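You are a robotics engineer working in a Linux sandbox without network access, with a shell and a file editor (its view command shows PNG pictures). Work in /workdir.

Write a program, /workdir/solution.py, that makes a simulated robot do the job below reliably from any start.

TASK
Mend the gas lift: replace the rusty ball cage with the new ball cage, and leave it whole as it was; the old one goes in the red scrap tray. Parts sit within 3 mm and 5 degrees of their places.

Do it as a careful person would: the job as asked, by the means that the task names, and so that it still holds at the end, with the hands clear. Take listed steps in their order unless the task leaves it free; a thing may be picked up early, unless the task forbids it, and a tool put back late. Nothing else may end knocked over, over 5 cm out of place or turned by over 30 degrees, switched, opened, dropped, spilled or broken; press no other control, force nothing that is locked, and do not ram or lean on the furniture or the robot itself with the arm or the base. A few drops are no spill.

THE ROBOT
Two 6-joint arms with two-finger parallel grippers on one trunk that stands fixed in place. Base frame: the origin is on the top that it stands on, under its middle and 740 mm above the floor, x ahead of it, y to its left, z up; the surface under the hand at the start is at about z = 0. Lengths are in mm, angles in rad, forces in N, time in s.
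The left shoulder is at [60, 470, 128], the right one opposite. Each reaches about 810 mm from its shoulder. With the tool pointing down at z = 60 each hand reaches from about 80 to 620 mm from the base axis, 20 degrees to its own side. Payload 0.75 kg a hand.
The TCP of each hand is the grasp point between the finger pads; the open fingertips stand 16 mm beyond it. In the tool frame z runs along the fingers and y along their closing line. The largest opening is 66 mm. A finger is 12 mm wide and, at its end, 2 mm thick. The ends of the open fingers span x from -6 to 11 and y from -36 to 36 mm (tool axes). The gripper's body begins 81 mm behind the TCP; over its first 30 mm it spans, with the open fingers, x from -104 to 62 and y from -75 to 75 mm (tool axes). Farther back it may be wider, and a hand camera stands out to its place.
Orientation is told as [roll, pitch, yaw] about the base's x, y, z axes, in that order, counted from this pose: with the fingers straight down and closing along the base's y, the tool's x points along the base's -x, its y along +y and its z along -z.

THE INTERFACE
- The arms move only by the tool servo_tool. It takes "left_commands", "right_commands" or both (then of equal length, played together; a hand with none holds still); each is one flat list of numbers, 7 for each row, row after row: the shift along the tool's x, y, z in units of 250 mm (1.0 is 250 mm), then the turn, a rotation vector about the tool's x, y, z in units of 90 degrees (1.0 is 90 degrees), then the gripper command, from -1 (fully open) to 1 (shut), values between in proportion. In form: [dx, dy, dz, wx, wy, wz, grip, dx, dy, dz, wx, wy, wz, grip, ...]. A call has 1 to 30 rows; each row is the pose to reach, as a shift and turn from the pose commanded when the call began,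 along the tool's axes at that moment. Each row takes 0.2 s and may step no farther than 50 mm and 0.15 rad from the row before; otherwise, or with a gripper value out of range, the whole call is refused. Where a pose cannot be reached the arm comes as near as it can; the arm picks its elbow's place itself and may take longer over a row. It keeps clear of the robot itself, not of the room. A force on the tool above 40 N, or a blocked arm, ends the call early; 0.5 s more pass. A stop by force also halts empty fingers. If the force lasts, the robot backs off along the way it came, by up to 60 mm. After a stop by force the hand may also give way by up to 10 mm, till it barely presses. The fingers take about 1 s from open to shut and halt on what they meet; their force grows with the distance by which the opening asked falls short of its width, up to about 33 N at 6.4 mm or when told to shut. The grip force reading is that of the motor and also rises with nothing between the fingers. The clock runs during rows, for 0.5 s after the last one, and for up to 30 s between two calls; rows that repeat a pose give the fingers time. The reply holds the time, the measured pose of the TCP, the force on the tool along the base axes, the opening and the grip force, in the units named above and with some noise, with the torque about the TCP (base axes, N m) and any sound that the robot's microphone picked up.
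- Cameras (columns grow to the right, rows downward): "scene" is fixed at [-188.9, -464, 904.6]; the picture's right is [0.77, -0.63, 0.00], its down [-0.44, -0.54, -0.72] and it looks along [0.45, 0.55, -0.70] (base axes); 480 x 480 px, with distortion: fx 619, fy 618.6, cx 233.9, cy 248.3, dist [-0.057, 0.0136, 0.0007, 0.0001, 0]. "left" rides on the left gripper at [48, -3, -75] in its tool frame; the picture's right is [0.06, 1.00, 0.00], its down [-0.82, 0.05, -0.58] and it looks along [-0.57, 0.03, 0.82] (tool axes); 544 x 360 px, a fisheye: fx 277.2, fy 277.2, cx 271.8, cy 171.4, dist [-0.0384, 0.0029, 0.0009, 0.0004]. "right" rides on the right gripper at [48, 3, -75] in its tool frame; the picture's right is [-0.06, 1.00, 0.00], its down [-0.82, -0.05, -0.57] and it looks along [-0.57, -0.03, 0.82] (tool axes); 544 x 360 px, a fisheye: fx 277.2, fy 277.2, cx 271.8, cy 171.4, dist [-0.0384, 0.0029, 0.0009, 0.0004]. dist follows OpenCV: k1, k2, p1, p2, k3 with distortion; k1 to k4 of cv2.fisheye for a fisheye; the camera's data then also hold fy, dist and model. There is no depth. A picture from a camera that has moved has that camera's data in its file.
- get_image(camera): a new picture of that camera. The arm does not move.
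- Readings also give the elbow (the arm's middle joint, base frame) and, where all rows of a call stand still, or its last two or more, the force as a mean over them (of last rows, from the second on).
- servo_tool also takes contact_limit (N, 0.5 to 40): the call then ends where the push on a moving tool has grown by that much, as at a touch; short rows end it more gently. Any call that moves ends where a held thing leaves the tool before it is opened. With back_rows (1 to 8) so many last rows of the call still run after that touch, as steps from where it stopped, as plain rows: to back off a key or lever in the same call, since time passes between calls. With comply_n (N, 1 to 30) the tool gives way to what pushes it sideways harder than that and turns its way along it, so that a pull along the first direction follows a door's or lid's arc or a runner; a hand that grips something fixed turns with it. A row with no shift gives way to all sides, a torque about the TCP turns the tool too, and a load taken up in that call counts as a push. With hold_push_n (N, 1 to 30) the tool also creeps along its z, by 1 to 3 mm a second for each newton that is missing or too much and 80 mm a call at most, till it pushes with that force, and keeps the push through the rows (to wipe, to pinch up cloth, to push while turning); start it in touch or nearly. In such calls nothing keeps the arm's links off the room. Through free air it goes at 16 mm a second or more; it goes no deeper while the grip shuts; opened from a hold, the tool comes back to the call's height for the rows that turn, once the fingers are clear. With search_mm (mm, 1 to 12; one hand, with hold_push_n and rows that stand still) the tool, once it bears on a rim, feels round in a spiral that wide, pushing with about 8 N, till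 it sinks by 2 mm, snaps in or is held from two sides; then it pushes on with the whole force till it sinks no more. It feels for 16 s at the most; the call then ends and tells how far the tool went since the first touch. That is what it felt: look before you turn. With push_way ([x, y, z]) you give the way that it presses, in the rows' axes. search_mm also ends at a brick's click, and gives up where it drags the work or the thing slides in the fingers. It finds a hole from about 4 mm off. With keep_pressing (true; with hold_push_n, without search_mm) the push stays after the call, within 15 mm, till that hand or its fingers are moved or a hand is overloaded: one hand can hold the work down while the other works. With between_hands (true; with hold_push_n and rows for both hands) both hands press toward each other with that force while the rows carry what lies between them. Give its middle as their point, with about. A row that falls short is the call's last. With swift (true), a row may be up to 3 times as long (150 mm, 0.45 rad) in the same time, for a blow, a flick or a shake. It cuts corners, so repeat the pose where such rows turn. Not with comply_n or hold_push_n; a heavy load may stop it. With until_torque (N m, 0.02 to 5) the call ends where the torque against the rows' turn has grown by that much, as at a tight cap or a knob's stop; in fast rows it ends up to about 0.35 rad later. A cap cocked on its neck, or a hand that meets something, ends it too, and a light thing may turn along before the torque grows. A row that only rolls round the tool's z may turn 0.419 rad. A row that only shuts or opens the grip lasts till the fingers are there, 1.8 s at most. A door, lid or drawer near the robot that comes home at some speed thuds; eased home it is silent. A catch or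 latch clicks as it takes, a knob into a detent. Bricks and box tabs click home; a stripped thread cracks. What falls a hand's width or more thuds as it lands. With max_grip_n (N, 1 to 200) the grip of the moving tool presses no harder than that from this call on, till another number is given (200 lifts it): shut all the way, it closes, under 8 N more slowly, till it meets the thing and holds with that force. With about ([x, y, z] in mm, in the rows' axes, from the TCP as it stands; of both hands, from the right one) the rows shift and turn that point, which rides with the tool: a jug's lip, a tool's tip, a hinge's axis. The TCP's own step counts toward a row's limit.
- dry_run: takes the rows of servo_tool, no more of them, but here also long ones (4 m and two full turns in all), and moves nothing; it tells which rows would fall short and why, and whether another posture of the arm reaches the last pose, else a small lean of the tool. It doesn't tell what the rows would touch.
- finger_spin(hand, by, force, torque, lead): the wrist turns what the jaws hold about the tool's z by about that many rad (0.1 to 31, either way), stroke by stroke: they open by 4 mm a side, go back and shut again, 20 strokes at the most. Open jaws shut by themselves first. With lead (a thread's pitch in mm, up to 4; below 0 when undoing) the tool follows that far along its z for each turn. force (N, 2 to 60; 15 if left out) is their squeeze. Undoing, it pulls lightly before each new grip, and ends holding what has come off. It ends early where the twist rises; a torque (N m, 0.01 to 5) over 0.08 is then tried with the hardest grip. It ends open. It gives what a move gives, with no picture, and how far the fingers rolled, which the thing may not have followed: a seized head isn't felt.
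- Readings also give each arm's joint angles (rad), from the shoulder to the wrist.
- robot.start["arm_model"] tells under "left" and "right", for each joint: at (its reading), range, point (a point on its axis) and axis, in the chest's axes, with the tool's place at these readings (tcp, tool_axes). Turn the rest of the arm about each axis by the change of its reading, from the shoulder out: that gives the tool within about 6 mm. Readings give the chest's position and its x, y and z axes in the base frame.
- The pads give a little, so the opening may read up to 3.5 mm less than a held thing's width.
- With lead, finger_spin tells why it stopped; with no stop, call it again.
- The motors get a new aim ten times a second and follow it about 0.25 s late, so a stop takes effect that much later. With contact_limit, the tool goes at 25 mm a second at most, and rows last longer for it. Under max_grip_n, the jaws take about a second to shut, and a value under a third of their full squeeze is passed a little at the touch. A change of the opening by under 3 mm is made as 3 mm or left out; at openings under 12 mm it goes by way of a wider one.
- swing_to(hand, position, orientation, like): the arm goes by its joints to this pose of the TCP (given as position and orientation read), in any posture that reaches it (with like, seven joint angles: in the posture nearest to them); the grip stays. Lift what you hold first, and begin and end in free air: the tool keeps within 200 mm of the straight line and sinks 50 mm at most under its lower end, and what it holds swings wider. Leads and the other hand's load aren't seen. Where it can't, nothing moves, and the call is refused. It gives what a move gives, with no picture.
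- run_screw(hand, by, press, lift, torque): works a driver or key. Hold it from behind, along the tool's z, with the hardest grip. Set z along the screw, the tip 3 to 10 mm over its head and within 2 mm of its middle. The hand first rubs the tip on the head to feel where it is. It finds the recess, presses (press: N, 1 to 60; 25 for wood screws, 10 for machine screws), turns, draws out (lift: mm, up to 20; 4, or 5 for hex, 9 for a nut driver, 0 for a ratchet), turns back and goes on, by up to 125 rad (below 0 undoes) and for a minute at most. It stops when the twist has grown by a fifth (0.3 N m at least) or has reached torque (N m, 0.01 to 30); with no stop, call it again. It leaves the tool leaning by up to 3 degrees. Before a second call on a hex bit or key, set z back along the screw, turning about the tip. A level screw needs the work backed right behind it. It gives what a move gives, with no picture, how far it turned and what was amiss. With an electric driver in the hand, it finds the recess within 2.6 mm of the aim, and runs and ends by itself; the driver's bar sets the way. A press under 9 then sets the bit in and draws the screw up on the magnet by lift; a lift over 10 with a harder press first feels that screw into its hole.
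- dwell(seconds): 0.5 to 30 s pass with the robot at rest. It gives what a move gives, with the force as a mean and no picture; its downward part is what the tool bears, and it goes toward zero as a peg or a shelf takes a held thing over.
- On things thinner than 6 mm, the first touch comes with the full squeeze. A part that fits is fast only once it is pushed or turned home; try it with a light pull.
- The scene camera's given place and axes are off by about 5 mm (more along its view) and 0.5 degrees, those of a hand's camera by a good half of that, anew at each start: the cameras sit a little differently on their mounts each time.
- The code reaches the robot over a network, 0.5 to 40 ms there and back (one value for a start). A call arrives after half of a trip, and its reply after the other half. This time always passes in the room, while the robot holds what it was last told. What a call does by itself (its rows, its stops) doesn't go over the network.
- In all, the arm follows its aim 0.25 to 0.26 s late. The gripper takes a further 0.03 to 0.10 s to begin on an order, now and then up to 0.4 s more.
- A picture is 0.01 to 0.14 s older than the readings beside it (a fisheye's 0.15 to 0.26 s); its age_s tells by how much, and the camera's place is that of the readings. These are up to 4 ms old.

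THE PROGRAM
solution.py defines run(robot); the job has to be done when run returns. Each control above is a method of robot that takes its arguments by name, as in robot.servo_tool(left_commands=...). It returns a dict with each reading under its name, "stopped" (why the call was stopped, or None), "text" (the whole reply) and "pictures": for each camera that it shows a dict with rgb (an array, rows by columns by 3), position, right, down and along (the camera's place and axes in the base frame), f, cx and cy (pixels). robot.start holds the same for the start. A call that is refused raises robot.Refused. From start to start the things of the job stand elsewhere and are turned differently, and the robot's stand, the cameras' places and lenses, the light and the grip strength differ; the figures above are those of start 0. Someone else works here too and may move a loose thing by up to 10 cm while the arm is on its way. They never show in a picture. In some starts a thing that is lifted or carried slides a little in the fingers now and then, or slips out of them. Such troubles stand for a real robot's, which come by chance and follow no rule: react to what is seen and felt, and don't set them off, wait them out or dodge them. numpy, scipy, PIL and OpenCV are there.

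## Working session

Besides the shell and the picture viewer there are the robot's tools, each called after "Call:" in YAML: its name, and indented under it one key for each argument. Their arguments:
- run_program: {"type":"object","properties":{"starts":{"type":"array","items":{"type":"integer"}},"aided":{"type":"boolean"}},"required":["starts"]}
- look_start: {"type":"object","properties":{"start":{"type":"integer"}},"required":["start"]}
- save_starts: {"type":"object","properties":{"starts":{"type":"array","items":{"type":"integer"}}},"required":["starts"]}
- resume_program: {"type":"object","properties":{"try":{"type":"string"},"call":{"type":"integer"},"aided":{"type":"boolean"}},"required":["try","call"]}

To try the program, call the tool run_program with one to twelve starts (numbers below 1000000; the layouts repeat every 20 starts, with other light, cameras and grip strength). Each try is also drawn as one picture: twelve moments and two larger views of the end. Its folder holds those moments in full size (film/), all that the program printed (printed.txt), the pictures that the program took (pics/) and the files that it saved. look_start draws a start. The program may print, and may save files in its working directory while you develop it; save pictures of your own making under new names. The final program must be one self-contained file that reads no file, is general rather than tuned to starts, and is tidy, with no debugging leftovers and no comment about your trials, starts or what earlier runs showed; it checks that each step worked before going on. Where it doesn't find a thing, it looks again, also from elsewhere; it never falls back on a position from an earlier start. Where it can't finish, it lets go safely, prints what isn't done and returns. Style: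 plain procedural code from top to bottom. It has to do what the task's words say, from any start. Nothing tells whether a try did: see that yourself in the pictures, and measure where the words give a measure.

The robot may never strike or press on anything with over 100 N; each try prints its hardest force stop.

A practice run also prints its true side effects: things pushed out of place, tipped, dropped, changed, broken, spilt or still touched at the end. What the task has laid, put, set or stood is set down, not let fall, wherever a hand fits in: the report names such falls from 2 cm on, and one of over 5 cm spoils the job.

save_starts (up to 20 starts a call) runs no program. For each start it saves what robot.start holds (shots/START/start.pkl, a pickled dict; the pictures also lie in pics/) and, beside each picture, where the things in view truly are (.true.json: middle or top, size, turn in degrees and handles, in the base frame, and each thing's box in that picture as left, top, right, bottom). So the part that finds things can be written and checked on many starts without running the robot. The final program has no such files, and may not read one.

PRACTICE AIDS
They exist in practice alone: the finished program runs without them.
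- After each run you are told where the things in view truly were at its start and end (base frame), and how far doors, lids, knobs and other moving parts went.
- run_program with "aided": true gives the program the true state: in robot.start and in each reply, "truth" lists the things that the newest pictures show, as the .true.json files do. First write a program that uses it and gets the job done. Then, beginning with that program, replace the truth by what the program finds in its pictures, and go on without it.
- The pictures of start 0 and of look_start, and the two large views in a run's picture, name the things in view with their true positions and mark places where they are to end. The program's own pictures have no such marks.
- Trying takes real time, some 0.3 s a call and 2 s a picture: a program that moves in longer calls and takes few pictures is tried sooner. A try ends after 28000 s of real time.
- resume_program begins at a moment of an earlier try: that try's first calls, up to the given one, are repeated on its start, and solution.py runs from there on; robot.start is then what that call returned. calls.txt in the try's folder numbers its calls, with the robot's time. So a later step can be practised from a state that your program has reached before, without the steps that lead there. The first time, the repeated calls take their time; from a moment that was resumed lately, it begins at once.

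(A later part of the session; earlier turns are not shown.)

```bash
cd /workdir && cat src/e_job.py; cat src/dev.py; cat mk.sh; cat dev/o2.py
```

```text
# ---------------------------------------------------------------- looking about

def make_part(name):
    seat, top, width, profile, hole, hold, colour = PARTS[name]
    column = name == 'column'
    return SimpleNamespace(name=name, seat=seat, top=top, width=width, profile=profile, hole=hole, hold=hold,
                           tint=np.array(colour), radius=profile[0][0], height=profile[-1][1], ring=top - seat < 12,
                           dip=60 if column else 90, point=TIP - [0, 0, 5 * column], place=None)


def lookouts(arm, site, near=None):
    """Pictures from one place after another: first over a given place and round it, then over the whole table."""
    poses = [(around_shoulder(arm, distance, azimuth, 280), dip) for distance, azimuth, dip in LOOKOUTS]
    if near is not None:
        out, side = level(bearing(arm, near)), level(bearing(arm, near) + 90)
        poses = [(near + a * out + b * side + z * UP, 90)
                 for a, b, z in ((-10, 0, 70), (0, 0, 170), (-70, 70, 170), (-70, -70, 170))] + poses
    for place, dip in poses:
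        if travel(arm, site, TIP, place, tool_axes(bearing(arm, place), dip)):
            yield look(arm)


def gaze(pic):
    """The middle and the reach of what a picture shows of the table in front of the fingers."""
    ray = unit(pic.axes @ [0, -.25, 1])
    distance = -pic.eye[2] / ray[2]
    return pic.eye + distance * ray, .75 * distance


def find_lift(arm, site):
    """Calibrates the camera, notes the table's colour, and finds the lift by its cap and plate."""
    for distance, azimuth in ((240, 15), (280, 25), (220, 0)):
        must_travel(arm, site, TIP, around_shoulder(arm, distance, azimuth, 240), tool_axes(azimuth))
        pic = look(arm)
        if calibrate_camera(arm, pic):
            break
    else:
        raise Trouble("the hand's camera does not show the fingers clearly")
    site.table = np.median(tint(pic.rgb[20:120, 170:370]), axis=(0, 1)), .07
    cap = site.parts['cap']
    for distance, azimuth, dip in LOOKOUTS:
        if dip == 90 and travel(arm, site, TIP, around_shoulder(arm, distance, azimuth, 300), tool_axes(azimuth)):
            pic = look(arm)
            for foot in search(pic, cap, at_height(arm.p + 60 * level(azimuth), cap.seat), 160):
                site.centre = at_height(foot, 0)
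                site.yaw, site.spread = plate_yaw(pic, site.centre), np.diag(np.r_[MISREADING, 20, 20, .06])
                x, share, spread = fit_lift(arm, pic, site, (36, 8))
                if share > .6:
                    return adopt(arm, pic, site, x, spread)
            site.centre = None
    raise Trouble('the gas lift was not found')


def look_at_lift(arm, site):
    """A picture of the lift, from which the arm's true pose is corrected."""
    pic = look(arm)
    for reaches in ((), (10,), (24, 8)):
        x, share, spread = fit_lift(arm, pic, site, reaches)
        if share > .5:
            adopt(arm, pic, site, x, spread)
            return pic
    raise Missed('the lift does not look as it should')


def has_colour(rgb, colour):
    """A colour is a tint and how far from it a pixel may be."""
    return np.linalg.norm(tint(rgb) - colour[0], axis=-1) < colour[1]


def share_of(colour, pic, spot, radius):
    """How much of what shows of a round patch has this colour; all of it if nothing shows."""
    rgb, valid, X = top_view(pic, spot, radius, radius / 16)
    inside = valid & (np.linalg.norm(X - spot, axis=2) < radius)
    return np.mean(has_colour(rgb[inside], colour)) if inside.sum() > 50 else 1.


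def resembles(pic, site, part, foot, axis):
    """Whether the thing at this place lies on the bench, is no other known part, and has this part's colour."""
    face, bench = (sample(pic.rgb, pixels(pic, circle(*ring)[0])[None])[0]
                   for ring in ((foot + part.height * axis, axis, .7 * part.radius), (at_height(foot, 0), UP, 45)))
    pale = np.mean(face) > 1.25 * np.median(bench.mean(1))
    others = [other.place for other in site.parts.values()
              if other is not part and other.ring == part.ring and other.place is not None]
    return (np.linalg.norm(np.median(tint(face), axis=0) - part.tint) < .08 and share_of(site.table, pic, foot, 70) > .15
            and pale == {'new cage': True, 'race': False}.get(part.name, pale)
            and all(np.linalg.norm((foot - place)[:2]) > 15 for place in others)
            and np.linalg.norm((foot - site.centre)[:2]) > CLAMP[0][0])


def guesses_on_edge(pic, site, part, around, reach):
    """Feet and axes that a ring standing on its edge might have, from the patches of its colour and size."""
    rgb, valid, X = top_view(pic, at_height(around, part.radius), reach, 1.)
    alike = valid & (np.linalg.norm(tint(rgb) - part.tint, axis=2) < np.linalg.norm(tint(rgb) - site.table[0], axis=2))
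    for blob in cv2.findContours(alike.astype(np.uint8), cv2.RETR_EXTERNAL, cv2.CHAIN_APPROX_SIMPLE)[0]:
        (column, row), size, _ = cv2.minAreaRect(blob)
        if 1.5 * part.radius < max(size) < 3.5 * part.radius and min(size) > 2:
            middle = X[round(row), round(column)]
            for yaw in range(0, 180, 15):
                axis = level(yaw) * np.sign(level(yaw) @ (pic.eye - middle))
                yield middle - part.height / 2 * axis, axis


def identify(pic, site, part, around, reach):
    """The foot and axis of a part that the picture shows within reach of a place, or None twice."""
    guesses = [(foot, UP) for z in [0] + [PEG_SEAT] * (part.name == 'new cage')
               for foot in search(pic, part, at_height(around, z), reach)]
    guesses += guesses_on_edge(pic, site, part, around, reach) if part.ring else []
    best = -np.inf, None, None
    for guess, axis in guesses:
        foot, _, share = fit_part(pic, part, guess, axis, (6, 1.5 if part.ring else 6, .02))
        merit = share + .1 * axis[2] - np.linalg.norm(foot - around) / 1500
        if share > .5 and merit > best[0] and resembles(pic, site, part, foot, axis):
            best = merit, at_height(foot, guess[2]) if part.ring else foot, axis
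    return best[1:]


def spot_tray(arm, pic):
    """The spot that lies deepest inside what a picture shows of the red tray, and that depth."""
    middle, reach = gaze(pic)
    rgb, valid, X = top_view(pic, at_height(middle, 14), reach, 2)
    red = has_colour(rgb, TRAY_RED) & valid
    red[red] = ~hidden(X[red], pic.eye, [(place_of(arm, arm.held.foot), arm.R @ arm.held.axis, arm.held.profile)])
    depth = 2 * cv2.distanceTransform(np.pad(red, 1).astype(np.uint8), cv2.DIST_L2, 5)[1:-1, 1:-1]
    return at_height(np.median(X[depth > depth.max() - 5], axis=0), TRAY_FLOOR), depth.max()


# ---------------------------------------------------------------- handling the parts

def open_for(arm, part):
    set_grip(arm, part.width + 13)


def topple(arm, part, foot, axis):
    """Pushes over a ring that stands on its edge, with the shut fingertips."""
    start = at_height(foot - 20 * axis, 1.3 * part.radius)
    set_grip(arm, 0)
    slide(arm, TIP, at_height(start, place_of(arm, TIP)[2]))
    slide(arm, TIP, start)
    slide(arm, TIP, start + (22 + part.height) * axis, stride=4)
    rise(arm, 30)
    open_for(arm, part)


def find_part(arm, site, part):
    """Finds a loose part, lays it flat if need be, and leaves the fingers above it. Gives the tool's axes for taking it."""
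    expected = part.place
    for pic in lookouts(arm, site, None if expected is None else expected + part.height * UP):
        foot, axis = identify(pic, site, part, *gaze(pic))
        for _ in range(6):
            if foot is None:
                break
            part.place = foot
            R = choose_axes(arm, site, foot + part.hold * UP, [part.dip, part.dip + 15, part.dip - 15], 70)
            if R is None or not travel(arm, site, part.point, foot + (part.height + 30) * UP, R):
                break
            foot, axis = identify(look(arm), site, part, foot, 45)
            if foot is not None and np.linalg.norm(foot - part.place) < 10:
                if axis[2]:
                    part.place = foot
                    return R
                topple(arm, part, foot, axis)
        part.place = expected
    raise Trouble(f'the {part.name} was not found within reach')


def touch_top(arm, part, top, press=6.):
    """Lowers the nearly shut fingertips onto a part's top, either side of its hole. Gives their height and the posture."""
    set_grip(arm, 14)
    descend(arm, TIP, top - 9 * UP, press)
    height, posture = place_of(arm, TIP)[2], arm.q
    ease(arm)
    open_for(arm, part)
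    return height, posture


def feel_top(arm, site, part, press=6.):
    """Feels the height of the lift's top, and how far that is above this part's place. The first touch fixes the heights."""
    above = at_height(site.centre, max(ROD_TOP, part.top) + 14)
    R = tool_axes(bearing(arm, above))
    open_for(arm, part)
    must_travel(arm, site, TIP, above, R)
    look_at_lift(arm, site)
    if part.top < ROD_TOP - 5:
        slide(arm, TIP, at_height(site.centre, part.top + 13), R)
    height, posture = touch_top(arm, part, at_height(site.centre, part.top), press)
    if site.touch is None:
        if abs(height - part.top) > 7:
            raise Missed('its top is not felt where it is seen')
        site.touch = posture
        return height, 0.
    return height, height - part.top


def grasp(arm, part, foot, R, flat, leeway=np.inf):
    """Lowers the open fingers round a part and shuts them; round a flat one, till they touch what it lies on.

    The leeway is how far they may sink below the hold without catching the next part."""
    if place_of(arm, part.point)[2] > foot[2] + part.hold + 18:
        slide(arm, part.point, foot + (part.hold + 12) * UP, R)
    if part.name == 'column':
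        foot = fit_part(look(arm), part, foot, UP, (4, 3, .005), reach=16)[0]
    if descend(arm, part.point, foot + (-14 if flat else part.hold) * UP):
        ease(arm)
        foot = at_height(foot, place_of(arm, TIP)[2] - .3) if flat else foot
    set_grip(arm, 0)
    part.foot, part.axis = arm.R.T @ (at_height(place_of(arm, part.point), foot[2]) - arm.p), arm.R.T @ UP
    width = arm.width
    if not -4.5 < width - part.width < 1 or place_of(arm, part.point)[2] < foot[2] + part.hold - leeway:
        open_for(arm, part)
        rise(arm, part.height - part.hold + 20)
        raise Missed(f'the fingers did not shut squarely on it ({width:.1f} mm)')
    arm.held, part.place = part, None


def measure_load(arm, pic):
    """Measures how the held part sits in the fingers."""
    part = arm.held
    for spread, reach in (((1.5, .8, .03), 6), ((4, 4, .15), 24)):
        foot, axis, share = fit_part(pic, part, place_of(arm, part.foot), arm.R @ part.axis, spread, reach=reach)
        if share > .5:
            part.foot, part.axis = arm.R.T @ (foot - arm.p), arm.R.T @ axis
            return


def release(arm):
    part, arm.held = arm.held, None
    ease(arm)
    open_for(arm, part)


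def upright(arm, R):
    """Tool axes near the given ones in which the held part stands upright."""
    return turn(np.cross(R @ arm.held.axis, UP)) @ R


def take_off(arm, site, part):
    """Takes the topmost part off the lift. One that is missing may have clung inside the column and dropped out of it."""
    height, excess = feel_top(arm, site, part)
    if excess < -2:
        site.stack.remove(part)
        part.place = site.parts['column'].place if part.place is None else part.place
        slide(arm, TIP, at_height(site.centre, ROD_TOP + 14))
        raise Missed('it is not on the lift')
    foot = at_height(site.centre, height - part.top + part.seat)
    R = tool_axes(bearing(arm, foot), part.dip)
    if part.name == 'column':
        rise(arm, 30)
        slide(arm, part.point, at_height(foot, ROD_TOP + 20), R)
    flat = part.name == 'brass washer'
    grasp(arm, part, foot, R, flat, 1.3 if part.ring and not flat else np.inf)
    slide(arm, part.foot, at_height(place_of(arm, part.foot), ROD_TOP + 14), R)
    site.stack.remove(part)


def pick_up(arm, site, part):
    """Takes a part from where it lies, first moving the column away if that stands over it."""
    column = site.parts['column']
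    if part.ring and part.place is not None and column.place is not None and np.linalg.norm(part.place - column.place) < 60:
        carry(arm, site, column, park)
    open_for(arm, part)
    R = find_part(arm, site, part)
    foot, on_peg = part.place, part.place[2] == PEG_SEAT
    if on_peg:
        slide(arm, TIP, foot + (part.height + 13) * UP, R)
        foot = at_height(foot, touch_top(arm, part, foot + part.height * UP)[0] - part.height)
    grasp(arm, part, foot, R, part.ring and not on_peg)
    rise(arm, 35)


def set_down(arm, site, spot, R, colour):
    """Lowers the held part onto a place and lets go, if the place is bare and has this colour. Tells whether it did."""
    part = arm.held
    if R is None or not travel(arm, site, part.foot, spot + 110 * UP, R):
        return False
    pic = look(arm)
    measure_load(arm, pic)
    if part.dip == 90 and share_of(colour, pic, spot - 5 * level(bearing(arm, spot)), 22) < .9:
        return False
    slide(arm, part.foot, spot + 14 * UP, upright(arm, R) if part.name == 'column' else R, 30)
    if not descend(arm, part.foot, spot - 16 * UP) or place_of(arm, part.foot)[2] > spot[2] + 12:
        rise(arm, 40)
        return False
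    part.place = at_height(place_of(arm, part.foot), spot[2])
    release(arm)
    rise(arm, part.height - part.hold + 25)
    return True


def park(arm, site):
    """Sets the held part down on a free place of the table; the tall column beyond the others, with more room."""
    part = arm.held
    distances, first, room = ((420, 480), 10, 85) if part.name == 'column' else ((250, 315, 190), 0, 36)
    for distance in distances:
        for azimuth in [*range(first, 66, 2), *range(first - 2, -16, -2)]:
            spot, things = around_shoulder(arm, distance, azimuth, 0), obstacles(site)
            if (np.linalg.norm(things[:, :2] - spot[:2], axis=1) > things[:, 2] + part.radius + room).all():
                if set_down(arm, site, spot, choose_axes(arm, site, spot + part.hold * UP, [part.dip]), site.table):
                    return
    raise Trouble(f'there is no free place for the {part.name}')


def scrap(arm, site):
    """Sets the held part down in the scrap tray and looks whether it lies there."""
    part, spot, deepest = arm.held, None, 22
    for pic in lookouts(arm, site):
        seen, depth = spot_tray(arm, pic)
        if depth > deepest:
            spot, deepest = seen, depth
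        if depth > 34:
            break
    if spot is None or not set_down(arm, site, spot, choose_axes(arm, site, spot, [90, 75, 60]), TRAY_RED):
        raise Missed('the scrap tray is not found within reach')
    rise(arm, 40)
    if share_of(TRAY_RED, look(arm), part.place, 26) < .25:
        raise Missed('it lies beside the tray')


def pass_narrow(arm, site, R, top, bottom, height):
< truncated lines 321-407 >
..., parts[name], deliver)
            del steps[0]
        print('Done: the new ball cage is in, the lift is whole, and the rusty cage lies in the scrap tray.')
    except (Trouble, Missed, robot.Refused) as trouble:
        print(f'Stopped: {trouble}.')
        print('Not done:', ', '.join(f"{deliver.__name__.replace('_', ' ')} the {name}" for name, deliver in steps))
    withdraw(arm, site)


# ---- dev only
import pickle, time, traceback, copy, functools
np.set_printoptions(precision=1, suppress=True, linewidth=200, floatmode='fixed')
D = SimpleNamespace(n=0, calls=0, arm=None, site=None, log=open('log.txt', 'w'), depth=0, t0=time.time())
def LOG(*a):
    print(f"[{D.calls:4d} {D.arm.reply['clock'] if D.arm else 0:6.1f}]" + ' ' * D.depth, *a, file=D.log, flush=True)
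class Counted:
    def __init__(self, robot): self.robot = robot; self.start = robot.start; self.Refused = robot.Refused
    def __getattr__(self, name):
        def call(**k):
            r = getattr(self.robot, name)(**k); D.calls += 1
            if r.get('stopped'): LOG('STOPPED', r['stopped'])
            extra = [l for l in r['text'].split('\n') if any(w in l for w in ('sound', 'hear', 'approached', 'click', 'thud'))]
            if extra: LOG('TEXT', extra)
            if 'truth' in r and name == 'get_image': D.truth = r['truth']
            return r
        return call
def state():
    a = {k: v for k, v in vars(D.arm).items() if k not in ('robot',)}
    a['reply'] = {k: v for k, v in a['reply'].items() if k not in ('pictures', 'truth')}
    return a, D.site
def wrap(name, before=None, after=None):
    f = globals()[name]
    @functools.wraps(f)
    def g(*a, **k):
        if before: before(*a, **k)
        r = f(*a, **k)
        if after: after(r, *a, **k)
        return r
    globals()[name] = g
def truth_of(words):
    return [(t['name'], t.get('centre'), t.get('tilt')) for t in getattr(D, 'truth', []) if any(w in t['name'] for w in words) and 'arm' not in t['name']]
def after_look(pic, arm):
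    D.n += 1; pickle.dump((pic.data, state(), getattr(D, 'truth', None)), open(f'p{D.n:03d}.pkl', 'wb')); LOG(f'look p{D.n:03d} tip', place_of(arm, TIP), 'w', arm.width, [(n[:5], c, t) for n, c, t in truth_of([arm.held.name.split()[0]])] if arm.held else '')
def before_carry(arm, site, part, deliver):
    D.site = site; pickle.dump((state(), D.n), open(f's_{D.calls}.pkl', 'wb')); LOG('=====', part.name, deliver.__name__, f'real {time.time() - D.t0:.0f}')
def set_site(arm, site): D.arm, D.site = arm, site
wrap('look', after=after_look)
wrap('find_lift', before=set_site)
wrap('carry', before=before_carry)
wrap('calibrate_camera', after=lambda r, arm, pic: LOG('calib', r, arm.eye))
wrap('fit_lift', after=lambda r, arm, *a, **k: LOG(f'fit_lift {r[1]:.2f} moves tip by', (lambda p, R, *_: p + R @ TIP)(*forward(arm, arm.q + r[0][:6])) - place_of(arm, TIP), 'off', np.degrees(r[0][:6]), r[0][6:8]))
wrap('fit_part', after=lambda r, pic, part, foot, *a, **k: (r[2] > .4 and a[0][2] or a[1][0] < 5) and LOG(f'fit_part {part.name} {r[2]:.2f}', r[0], 'd', r[0] - foot, 'tilt', np.degrees(r[1][:2])))
wrap('measure_load', after=lambda r, arm, pic: LOG('load', arm.held.name, arm.held.foot, np.degrees(arm.held.axis[:2])))
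wrap('nudge', after=lambda r, arm, point, shift: LOG('  nudge', shift, '->', place_of(arm, point), 'F', arm.force, 'w', arm.width))
wrap('descend', before=lambda arm, point, target, *a: LOG('descend', place_of(arm, point), 'to', target, a, 'F', arm.force), after=lambda r, arm, point, target, *a: LOG('descended', r, 'miss', place_of(arm, point) - target))
wrap('slide', after=lambda r, arm, point, target, *a, **k: LOG('slide', target, 'miss', place_of(arm, point) - target, 'F', arm.force))
wrap('travel', after=lambda r, arm, site, point, target, R: LOG('travel', r, target, 'miss', place_of(arm, point) - target, np.degrees(turn_of(arm.R @ R.T)), 'sag', arm.sag * 1000))
wrap('set_grip', after=lambda r, arm, w: LOG('grip', w, '->', arm.width, 'tip', place_of(arm, TIP), 'F', arm.force))
wrap('ease', after=lambda r, arm: LOG('ease tip', place_of(arm, TIP), 'F', arm.force))
wrap('share_of', after=lambda r, c, pic, spot, radius: radius < 60 and LOG(f'share_of {r:.2f}', spot))
wrap('spot_tray', after=lambda r, arm, pic: LOG('tray', r[0], f'{r[1]:.0f}'))
wrap('touch_top', after=lambda r, arm, part, top, *a: top[2] < 100 and LOG(f'FELT peg {r[0] - top[2]:.1f} at {r[0]:.1f} tip'))
wrap('feel_top', after=lambda r, arm, site, part, *a: LOG(f'FELT {part.name} {r[1]:.1f} at {r[0]:.1f} tip', place_of(arm, TIP), a))
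wrap('identify', after=lambda r, pic, site, part, *a: LOG('identify', part.name, *r))
wrap('topple', before=lambda *a: LOG('TOPPLE'))
wrap('grasp', after=lambda r, arm, part, foot, *a: LOG(f'GRASPED {part.name} w {arm.width} tip-foot', place_of(arm, part.point) - foot))
FL = open('follow.txt', 'w')
def before_follow(arm, path): D.f = (arm.q.copy(), arm.sag.copy(), np.clip(np.diff([arm.q] + path, axis=0) / .0005, -1, 1)[-1], path[-1], len(path), arm.held.name if arm.held else '', getattr(arm, 'play', PLAY).copy())
wrap('follow', before=before_follow, after=lambda r, arm, path: (FL.write(repr((D.calls, r, D.f[4], D.f[5], [x.tolist() for x in (*D.f[:4], arm.q, D.f[6])])) + '\n'), FL.flush()))
DL = open('drive.txt', 'w')
wrap('drive', after=lambda r, arm, aims: (DL.write(repr((D.calls, len(aims), np.round(arm.motor, 5).tolist(), np.round(arm.q, 5).tolist(), np.round(centred(arm, arm.q) - arm.q, 5).tolist(), arm.force.tolist(), list(arm.reply['right_wrist_torque']), np.round(arm.p, 2).tolist(), arm.grip, arm.reply['clock'])) + '\n'), DL.flush()))
_print = print
def print(*a, **k):
    _print(*a, **k)
    if 'file' not in k: LOG('PRINT', *a)
_run = run
def run(robot):
    robot = Counted(robot)
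    if not RESUME and 'fresh' in globals(): return fresh(robot)
    if not RESUME: return _run(robot)
    (a, site), D.n = pickle.load(open(f'/workdir/runs/{RESUME[0]}/s_{RESUME[1]}.pkl', 'rb')); D.calls = RESUME[1]
    vars(site).setdefault('touch', None)
    arm = SimpleNamespace(**a); arm.robot = robot; set_site(arm, site)
    for name, part in site.parts.items():
        vars(part).update({k: v for k, v in vars(make_part(name)).items() if k != 'place'})
    covering = ['cap', 'clip', 'brass washer', 'column', 'fibre washer', 'race']
    steps = [(name, park) for name in covering] + [('rusty cage', scrap)] + [(name, put_on) for name in ['new cage'] + covering[::-1]]
    try:
        if 'experiment' in globals(): return experiment(arm, site)
        for name, deliver in steps[RESUME[2]:RESUME[3]]: carry(arm, site, site.parts[name], deliver)
        if RESUME[3] > 13: withdraw(arm, site)
    except Trouble as t: print('Stopped:', t)
    pickle.dump((state(), D.n), open(f's_{D.calls}.pkl', 'wb'))
#!/bin/bash
# mk.sh [resume tuple] [experiment.py] -> dev build ; mk.sh final -> clean build
cd /workdir
cat src/a_base.py src/b_vision.py src/c_find.py src/d_move.py src/e_job.py > solution.py
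if [ "$1" != final ]; then cat src/dev.py >> solution.py; echo "RESUME = ${1:-None}" >> solution.py; [ -n "$2" ] && cat $2 >> solution.py; fi
python3 -c "import ast;ast.parse(open('solution.py').read())"; wc -l solution.py
import sys,pickle,numpy as np,cv2
src=''.join(open(f'/workdir/src/{n}.py').read() for n in ('a_base','b_vision','c_find','d_move','e_job'))
exec(src)
np.set_printoptions(precision=2,suppress=True,linewidth=200)
class Fake:
    def __init__(s,data): s.data=data
    def get_image(s,camera): return {'pictures':{camera:s.data}}
def load(run,n):
    data,(a,site),truth=pickle.load(open(f'/workdir/runs/{run}/p{n:03d}.pkl','rb'))
    arm=SimpleNamespace(**a); arm.robot=Fake(data)
    for name,part in site.parts.items(): vars(part).update({k:v for k,v in vars(make_part(name)).items() if k!='place'})
    return arm,site,look(arm),truth
def draw(pic,X,im=None,col=(0,0,255),sc=2):
    if im is None: im=cv2.resize(pic.data['rgb'][...,::-1].copy(),None,fx=sc,fy=sc,interpolation=cv2.INTER_CUBIC)
    for u,v in pixels(pic,X):
        u,v=int(round((u+.5)*sc-.5)),int(round((v+.5)*sc-.5))
        if 0<=u<im.shape[1] and 0<=v<im.shape[0]: cv2.circle(im,(u,v),1,col,-1)
    return im
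```

```bash
cd /workdir && sed -n 300,420p src/e_job.py; cat lg.sh dev/sm.sh dev/pv.py; cat /tmp/t5.py; cat dev/geo.py
```

```text
                    return
    raise Trouble(f'there is no free place for the {part.name}')


def scrap(arm, site):
    """Sets the held part down in the scrap tray and looks whether it lies there."""
    part, spot, deepest = arm.held, None, 22
    for pic in lookouts(arm, site):
        seen, depth = spot_tray(arm, pic)
        if depth > deepest:
            spot, deepest = seen, depth
        if depth > 34:
            break
    if spot is None or not set_down(arm, site, spot, choose_axes(arm, site, spot, [90, 75, 60]), TRAY_RED):
        raise Missed('the scrap tray is not found within reach')
    rise(arm, 40)
    if share_of(TRAY_RED, look(arm), part.place, 26) < .25:
        raise Missed('it lies beside the tray')


def pass_narrow(arm, site, R, top, bottom, height):
    """Feels the held part's way down the lift's axis, trying again a little aside where it meets an edge."""
    part = arm.held
    point = part.foot + height * part.axis
    for attempt in range(6):
        axis = site.centre + height * UP + level(137 * attempt) * np.sqrt(attempt) * (.9 if part.ring else 1.3)
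        if attempt or part.name == 'column':
            slide(arm, point, axis + top * UP, R)
        if not descend(arm, point, axis + bottom * UP, 7) or place_of(arm, part.foot)[2] < part.seat + 6.5:
            return True
    return False


def lower_onto_lift(arm, site, R):
    """Lowers the held part to its seat, presses it home if it is a push fit, and lets go. One that jams is lifted again."""
    part = arm.held
    narrows = COLUMN_NARROWS if part.name == 'column' else [(ROD_TOP + 9, part.seat - 7, 0)]
    if not all(pass_narrow(arm, site, R, *narrow) for narrow in narrows):
        return slide(arm, part.foot, at_height(site.centre, ROD_TOP + 22), R)
    if part.name in PUSH_FITS and not arm.snapped:
        descend(arm, part.foot, at_height(site.centre, part.seat - 3), 22)
    release(arm)


def put_on(arm, site):
    """Puts the held part on the lift and feels whether it sits at its height."""
    part, azimuth = arm.held, bearing(arm, site.centre)
    R, above = tool_axes(azimuth, part.dip), at_height(site.centre, ROD_TOP + 22)
    column = part.name == 'column'
    must_travel(arm, site, part.foot, above - 110 * column * (level(azimuth) + level(azimuth + 90)), R)
    measure_load(arm, look_at_lift(arm, site))
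    if column:
        R = upright(arm, R)
        slide(arm, part.foot, above, R)
    try:
        if R @ part.axis @ UP > np.cos(np.radians(10)):
            lower_onto_lift(arm, site, R)
    except Slipped:
        open_for(arm, part)
    if arm.held:
        park(arm, site)
        raise Missed('it sits askew in the fingers or jams, and needs a new hold')
    loose = part.name in PUSH_FITS and not arm.snapped
    site.stack.append(part)
    slide(arm, TIP, at_height(place_of(arm, TIP), max(ROD_TOP, part.top) + 14))
    excess = feel_top(arm, site, part, 44 if loose else 6)[1]
    slide(arm, TIP, at_height(site.centre, max(ROD_TOP, part.top) + 14))
    part.place = None if excess > -2 else site.centre
    if abs(excess) > 1.5:
        raise Missed(f"the lift's top is {excess:.1f} mm off")


def carry(arm, site, part, deliver):
    """Takes a part from the lift or the table and delivers it, beginning anew where a step fails."""
    for _ in range(10):
        try:
            if arm.held is None:
                (take_off if part in site.stack else pick_up)(arm, site, part)
            return deliver(arm, site)
        except Missed as missed:
            print(f'{part.name}: {missed}; trying again')
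    raise Trouble(f'the {part.name} could not be moved')


def withdraw(arm, site):
    """Sets down whatever is still held and takes the hand back to where it began."""
    try:
        if arm.held:
            park(arm, site)
        travel(arm, site, np.zeros(3), *arm.home)
    except (Trouble, Missed, arm.robot.Refused) as trouble:
        print('The hand could not be withdrawn:', trouble)


# ---------------------------------------------------------------- the job

def run(robot):
    arm = make_arm(robot, 'right')
    parts = {name: make_part(name) for name in PARTS}
    site = SimpleNamespace(parts=parts, stack=[parts[name] for name in ['rusty cage'] + COVERING[::-1]],
                           centre=None, offset=arm.offset, touch=None)
    steps = [(name, park) for name in COVERING] + [('rusty cage', scrap)]
    steps += [(name, put_on) for name in ['new cage'] + COVERING[::-1]]
    try:
        find_lift(arm, site)
        while steps:
            name, deliver = steps[0]
            carry(arm, site, parts[name], deliver)
            del steps[0]
        print('Done: the new ball cage is in, the lift is whole, and the rusty cage lies in the scrap tray.')
    except (Trouble, Missed, robot.Refused) as trouble:
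        print(f'Stopped: {trouble}.')
        print('Not done:', ', '.join(f"{deliver.__name__.replace('_', ' ')} the {name}" for name, deliver in steps))
    withdraw(arm, site)
#!/bin/bash
# lg.sh run from to : log between calls, compact
awk -v a=${2:-0} -v b=${3:-99999} '{c=substr($0,2,4)+0; if(c>=a&&c<=b) print}' /workdir/runs/$1/log.txt | sed 's/  */ /g; s/\[ /[/g; s/ sag .*//' | cut -c1-160
#!/bin/bash
# sm.sh run : one-line-per-step summary of each start's log
for d in /workdir/runs/$1_start*; do echo "## $(basename $d)"; grep -E "=====|FELT|GRASPED|PRINT|STOPPED|TEXT|TOPPLE" $d/log.txt | sed -E 's/^\[ *([0-9]+) +[0-9.]+\] /\1 /; s/ real [0-9]+//; s/ at [0-9.]+ tip.*//; s/GRASPED [a-z ]+ w ([0-9.]+) tip-foot \[ *([-0-9.]+) +([-0-9.]+) +([-0-9.]+)\]/G \1@\4/; s/FELT [a-z ]+ /F /; s/TEXT //; s/PRINT //; s/heard: //; s/; trying again//' | awk '/=====/{printf "\n%s", $0; next} {$1=""; printf " |%s", $0} END{print ""}' | sed 's/===== //' | cut -c1-${2:-260}; done
#!/usr/bin/env python3
# pv.py run cols scale crop|- n n n ... : montage of pNNN.pkl pictures -> v/out.png
import sys,pickle,cv2,numpy as np
run,cols,sc,crop=sys.argv[1:5]; cols=int(cols); sc=float(sc); ims=[]
for n in sys.argv[5:]:
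    r=run
    if ':' in n: r,n=n.split(':')
    im=pickle.load(open(f'/workdir/runs/{r}/p{int(n):03d}.pkl','rb'))[0]['rgb'][...,::-1].copy()
    if crop!='-': x0,y0,x1,y1=map(int,crop.split(',')); im=im[y0:y1,x0:x1]
    im=cv2.resize(im,None,fx=sc,fy=sc,interpolation=cv2.INTER_CUBIC if sc>1 else cv2.INTER_AREA)
    cv2.putText(im,n,(4,14),0,.5,(0,255,255),1); ims.append(im)
while len(ims)%cols: ims.append(ims[0]*0)
cv2.imwrite('/workdir/v/out.png',np.vstack([np.hstack(ims[i:i+cols]) for i in range(0,len(ims),cols)]))
exec(open('/workdir/dev/o2.py').read())
from multiprocessing import Pool
import sys
def job(c):
    arm,site,pic,truth=load('033_start19',36)
    site.centre=np.array([*c,0.]); set_offset(arm,np.zeros(6))
    P=site.parts; P['fibre washer'].place=None; P['race'].place=None; P['new cage'].place=None; P['rusty cage'].place=None
    P['column'].place=around_shoulder(arm,420,10,0)
    part=P['fibre washer']; part.foot=np.array([2.5,0,16.3]); part.axis=np.array([0,0,-1.])
    Rl=tool_axes(bearing(arm,site.centre)); pl=at_height(site.centre,ROD_TOP+22)-Rl@part.foot
    ql=reaching(arm,pl,Rl); out=[f'lift {c}']
    for x in range(400,39,-40):
        s=f'{x:4d} '
        for y in range(-80,-561,-40):
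            foot=np.array([x,y,0.])
            if np.linalg.norm(foot-site.centre)<65 or any(q.place is not None and np.linalg.norm(q.place-foot)<q.radius+14 for q in P.values() if q is not part): s+='  o'; continue
            arm.held=None; part.place=foot; arm.q=ql; set_offset(arm,arm.offset)
            R=choose_axes(arm,site,foot+1.6*UP,[90,105,75],70)
            if R is None: s+='  A'; continue
            path=route(arm,site,foot+33.5*UP-R@TIP,R)
            if not path: s+='  T'; continue
            arm.held=part; part.place=None; arm.q=inverse(arm,foot+36*UP-R@TIP,R,path[-1]); set_offset(arm,arm.offset)
            s+='  '+('.' if R[2,2]<-.99 else 's') if route(arm,site,pl,Rl) else '  B'
        out.append(s)
    return out
res=Pool(5).map(job,[(287,-157),(358,-157),(287,-87),(252,-122),(217,-87)])
for rows in zip(*res): print(' | '.join(r.ljust(44) for r in rows[:3]))
for rows in zip(*res): print(' | '.join(r.ljust(44) for r in rows[3:]))
exec(open('/workdir/dev/o2.py').read())
import json,glob,copy
np.set_printoptions(precision=0,suppress=True,linewidth=200)
arm0,site0,pic0,_=load('023_start2',19)
held0=arm0.held; mask0=pic0.mask
def things(n):
    out={}
    for f in glob.glob(f'/workdir/shots/{n}/pics/*.true.json'):
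        t=json.load(open(f))
        for x in (t if isinstance(t,list) else t['things']): out[x['name']]=x
    return out
def go(arm,site,point,target,R):
    if R is None: return None
    path=route(arm,site,target-R@point,R)
    if not path: return None
    gap=min(clearance(arm,site,q,False) for q in path)
    arm.q=path[-1]; set_offset(arm,arm.offset); return round(gap)
def jump(arm,point,target,R):
    path=straight(arm,arm.q,target-R@point,R)
    if path is None: return 'UNREACH'
    arm.q=path[-1]; set_offset(arm,arm.offset); return ''
def hold(arm,part,R,foot):
    part.foot,part.axis=R.T@(foot-(foot+part.hold*UP-R@part.point)),R.T@UP; arm.held=part; part.place=None
def desc(arm,R,p): 
    if R is None: return 'NOAXES'
    v=(round((np.degrees(np.arctan2(R[1,1],R[0,1]))-90-bearing(arm,p)+180)%360-180),round(np.degrees(np.arcsin(-R[2,2]))))
    return '' if v in((0,90),(0,60)) else str(v).replace(' ','')
for n in map(int,sys.argv[1:]):
    T=things(n); arm=copy.copy(arm0); arm.held=None; set_offset(arm,np.zeros(6))
    parts={k:make_part(k) for k in PARTS}
    lift=at_height(T['column end cap']['centre'],0); tray=T.get('red scrap tray'); 
    site=SimpleNamespace(parts=parts,stack=[parts[k] for k in ['rusty cage']+COVERING[::-1]],centre=lift,offset=np.zeros(6),touch=None,table=None)
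    Rl=tool_axes(bearing(arm,lift)); arm.q=reaching(arm,at_height(lift,280),Rl); set_offset(arm,arm.offset)
    out=[]
    def set_down(arm,site,spot,R,colour):
        part=arm.held; g=go(arm,site,part.foot,spot+110*UP,R)
        if g is None: return False
        out.append(f'{part.name[:4]}@{np.linalg.norm((spot-arm.points[0])[:2]):.0f}/{bearing(arm,spot):.0f}{desc(arm,R,spot)}g{g}'+jump(arm,part.foot,spot,R)); part.place=spot; arm.held=None; jump(arm,TIP,place_of(arm,TIP)+(part.height-part.hold+25)*UP,R); return True
    def off(name):
        part=parts[name]; 
        if go(arm,site,TIP,at_height(lift,270),Rl) is None: out.append('NOHOVER')
        R=tool_axes(bearing(arm,lift),part.dip); hold(arm,part,R,lift+part.seat*UP); site.stack.remove(part); out.append(jump(arm,part.foot,at_height(lift,264),R))
    def pick(name):
        part=parts[name]; foot=part.place; R=choose_axes(arm,site,foot+part.hold*UP,[part.dip],70); g=go(arm,site,part.point,foot+(part.height+30)*UP,R)
        out.append(f'pick {name[:4]}{desc(arm,R,foot)}g{g}')
        if g is not None: hold(arm,part,R,foot)
    def on(name):
        part=parts[name]; az=bearing(arm,lift); R=tool_axes(az,part.dip); above=at_height(lift,271.5)
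        if arm.held is None: return
        out.append(f"on g{go(arm,site,part.foot,above-110*(name=='column')*(level(az)+level(az+90)),R)}"+jump(arm,part.foot,above,R)); arm.held=None; site.stack.append(part); jump(arm,TIP,at_height(lift,270),R)
    try:
        for name in COVERING:
            if name=='fibre washer':
                parts[name].place=parts['column'].place; site.stack.remove(parts[name]); go(arm,site,TIP,at_height(lift,270),Rl); pick('column'); park(arm,site); pick(name)
            else: off(name)
            park(arm,site)
        off('rusty cage')
        if tray:
            c=np.array(tray['top']); vis=[]
            G=np.array([[x,y,10] for x in np.linspace(-60,60,9) for y in np.linspace(-40,40,7)])@turn(np.radians(tray['yaw'])*UP).T+c
            for d,az,dip in LOOKOUTS:
                a=copy.copy(arm); pl=around_shoulder(a,d,az,280)
                if go(a,site,TIP,pl,tool_axes(az,dip)) is None: vis.append('x'); continue
                pic0.eye,pic0.axes=a.p+a.R@a.eye,a.R@a.lens
                ok=in_view(pic0,pixels(pic0,G))&~hidden(G,pic0.eye,lift_solids(site,lift)+[(lift,UP,CLAMP),(place_of(a,a.held.foot),a.R@a.held.axis,a.held.profile)])
                vis.append(int(ok.mean()*9.9))
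            out.append('vis '+''.join(map(str,vis)))
            if not set_down(arm,site,c,choose_axes(arm,site,c,[90,75,60]),None): out.append('NOTRAY')
        arm.held=None
        parts['new cage'].place=lift+[-120,169,19]
        for name in ['new cage']+COVERING[::-1]: pick(name); on(name)
    except Exception as t: out.append('TROUBLE '+str(t))
    print(n,lift[:2],'tray',None if not tray else np.array(tray['top'][:2])-lift[:2],' '.join(x for x in out if x),flush=True)
```

```bash
cd /workdir && grep -n -i -E "STOPPED|PRINT|=====" runs/034_start17/log.txt | head -60; ls runs | tail -30; nproc
```

```text
7:[   4    5.7] ===== cap park real 7
56:[  39   42.9] ===== clip park real 64
104:[  73   81.3] ===== brass washer park real 101
152:[ 108  120.1] ===== column park real 171
207:[ 150  171.9] ===== fibre washer park real 236
229:[ 165  188.6] STOPPED stopped in row 5 (right hand): the held thing left the tool; the commanded pose is now the measured one
230:[ 165  190.0] PRINT fibre washer: it slipped out of the fingers; trying again
257:[ 185  208.6] PRINT fibre washer: the fingers did not shut squarely on it (23.2 mm); trying again
284:[ 205  227.6] PRINT fibre washer: the fingers did not shut squarely on it (22.4 mm); trying again
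311:[ 225  246.1] PRINT fibre washer: the fingers did not shut squarely on it (21.9 mm); trying again
356:[ 257  278.8] ===== race park real 387
402:[ 290  315.9] ===== rusty cage scrap real 429
431:[ 312  339.1] PRINT rusty cage: the fingers did not shut squarely on it (21.3 mm); trying again
486:[ 351  379.4] ===== new cage put_on real 493
585:[ 420  448.3] ===== race put_on real 560
682:[ 498  519.9] ===== fibre washer put_on real 654
764:[ 561  579.2] ===== column put_on real 719
881:[ 647  672.7] ===== brass washer put_on real 830
981:[ 726  746.0] ===== clip put_on real 923
1078:[ 803  816.2] ===== cap put_on real 988
1146:[ 839  872.7] STOPPED stopped in row 20 (right hand): the arm was blocked (upper arm on something outside); the commanded pose is now the measured one
1147:[ 839  877.3] PRINT cap: the arm was stopped on its way; trying again
1225:[ 879  941.9] STOPPED stopped in row 21 (right hand): the arm was blocked (upper arm on something outside); the commanded pose is now the measured one
1226:[ 879  946.6] PRINT cap: the arm was stopped on its way; trying again
1367:[ 977 1054.4] PRINT Done: the new ball cage is in, the lift is whole, and the rusty cage lies in the scrap tray.
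032_start3
032_start4
032_start6
032_start7
032_start8
032_start9
033_start12
033_start16
033_start17
033_start18
033_start19
033_start33
033_start35
033_start48
033_start50
033_start55
033_start71
033_start93
034_start100
034_start101
034_start102
034_start103
034_start104
034_start105
034_start106
034_start107
034_start108
034_start109
034_start17
034_start19
2
```

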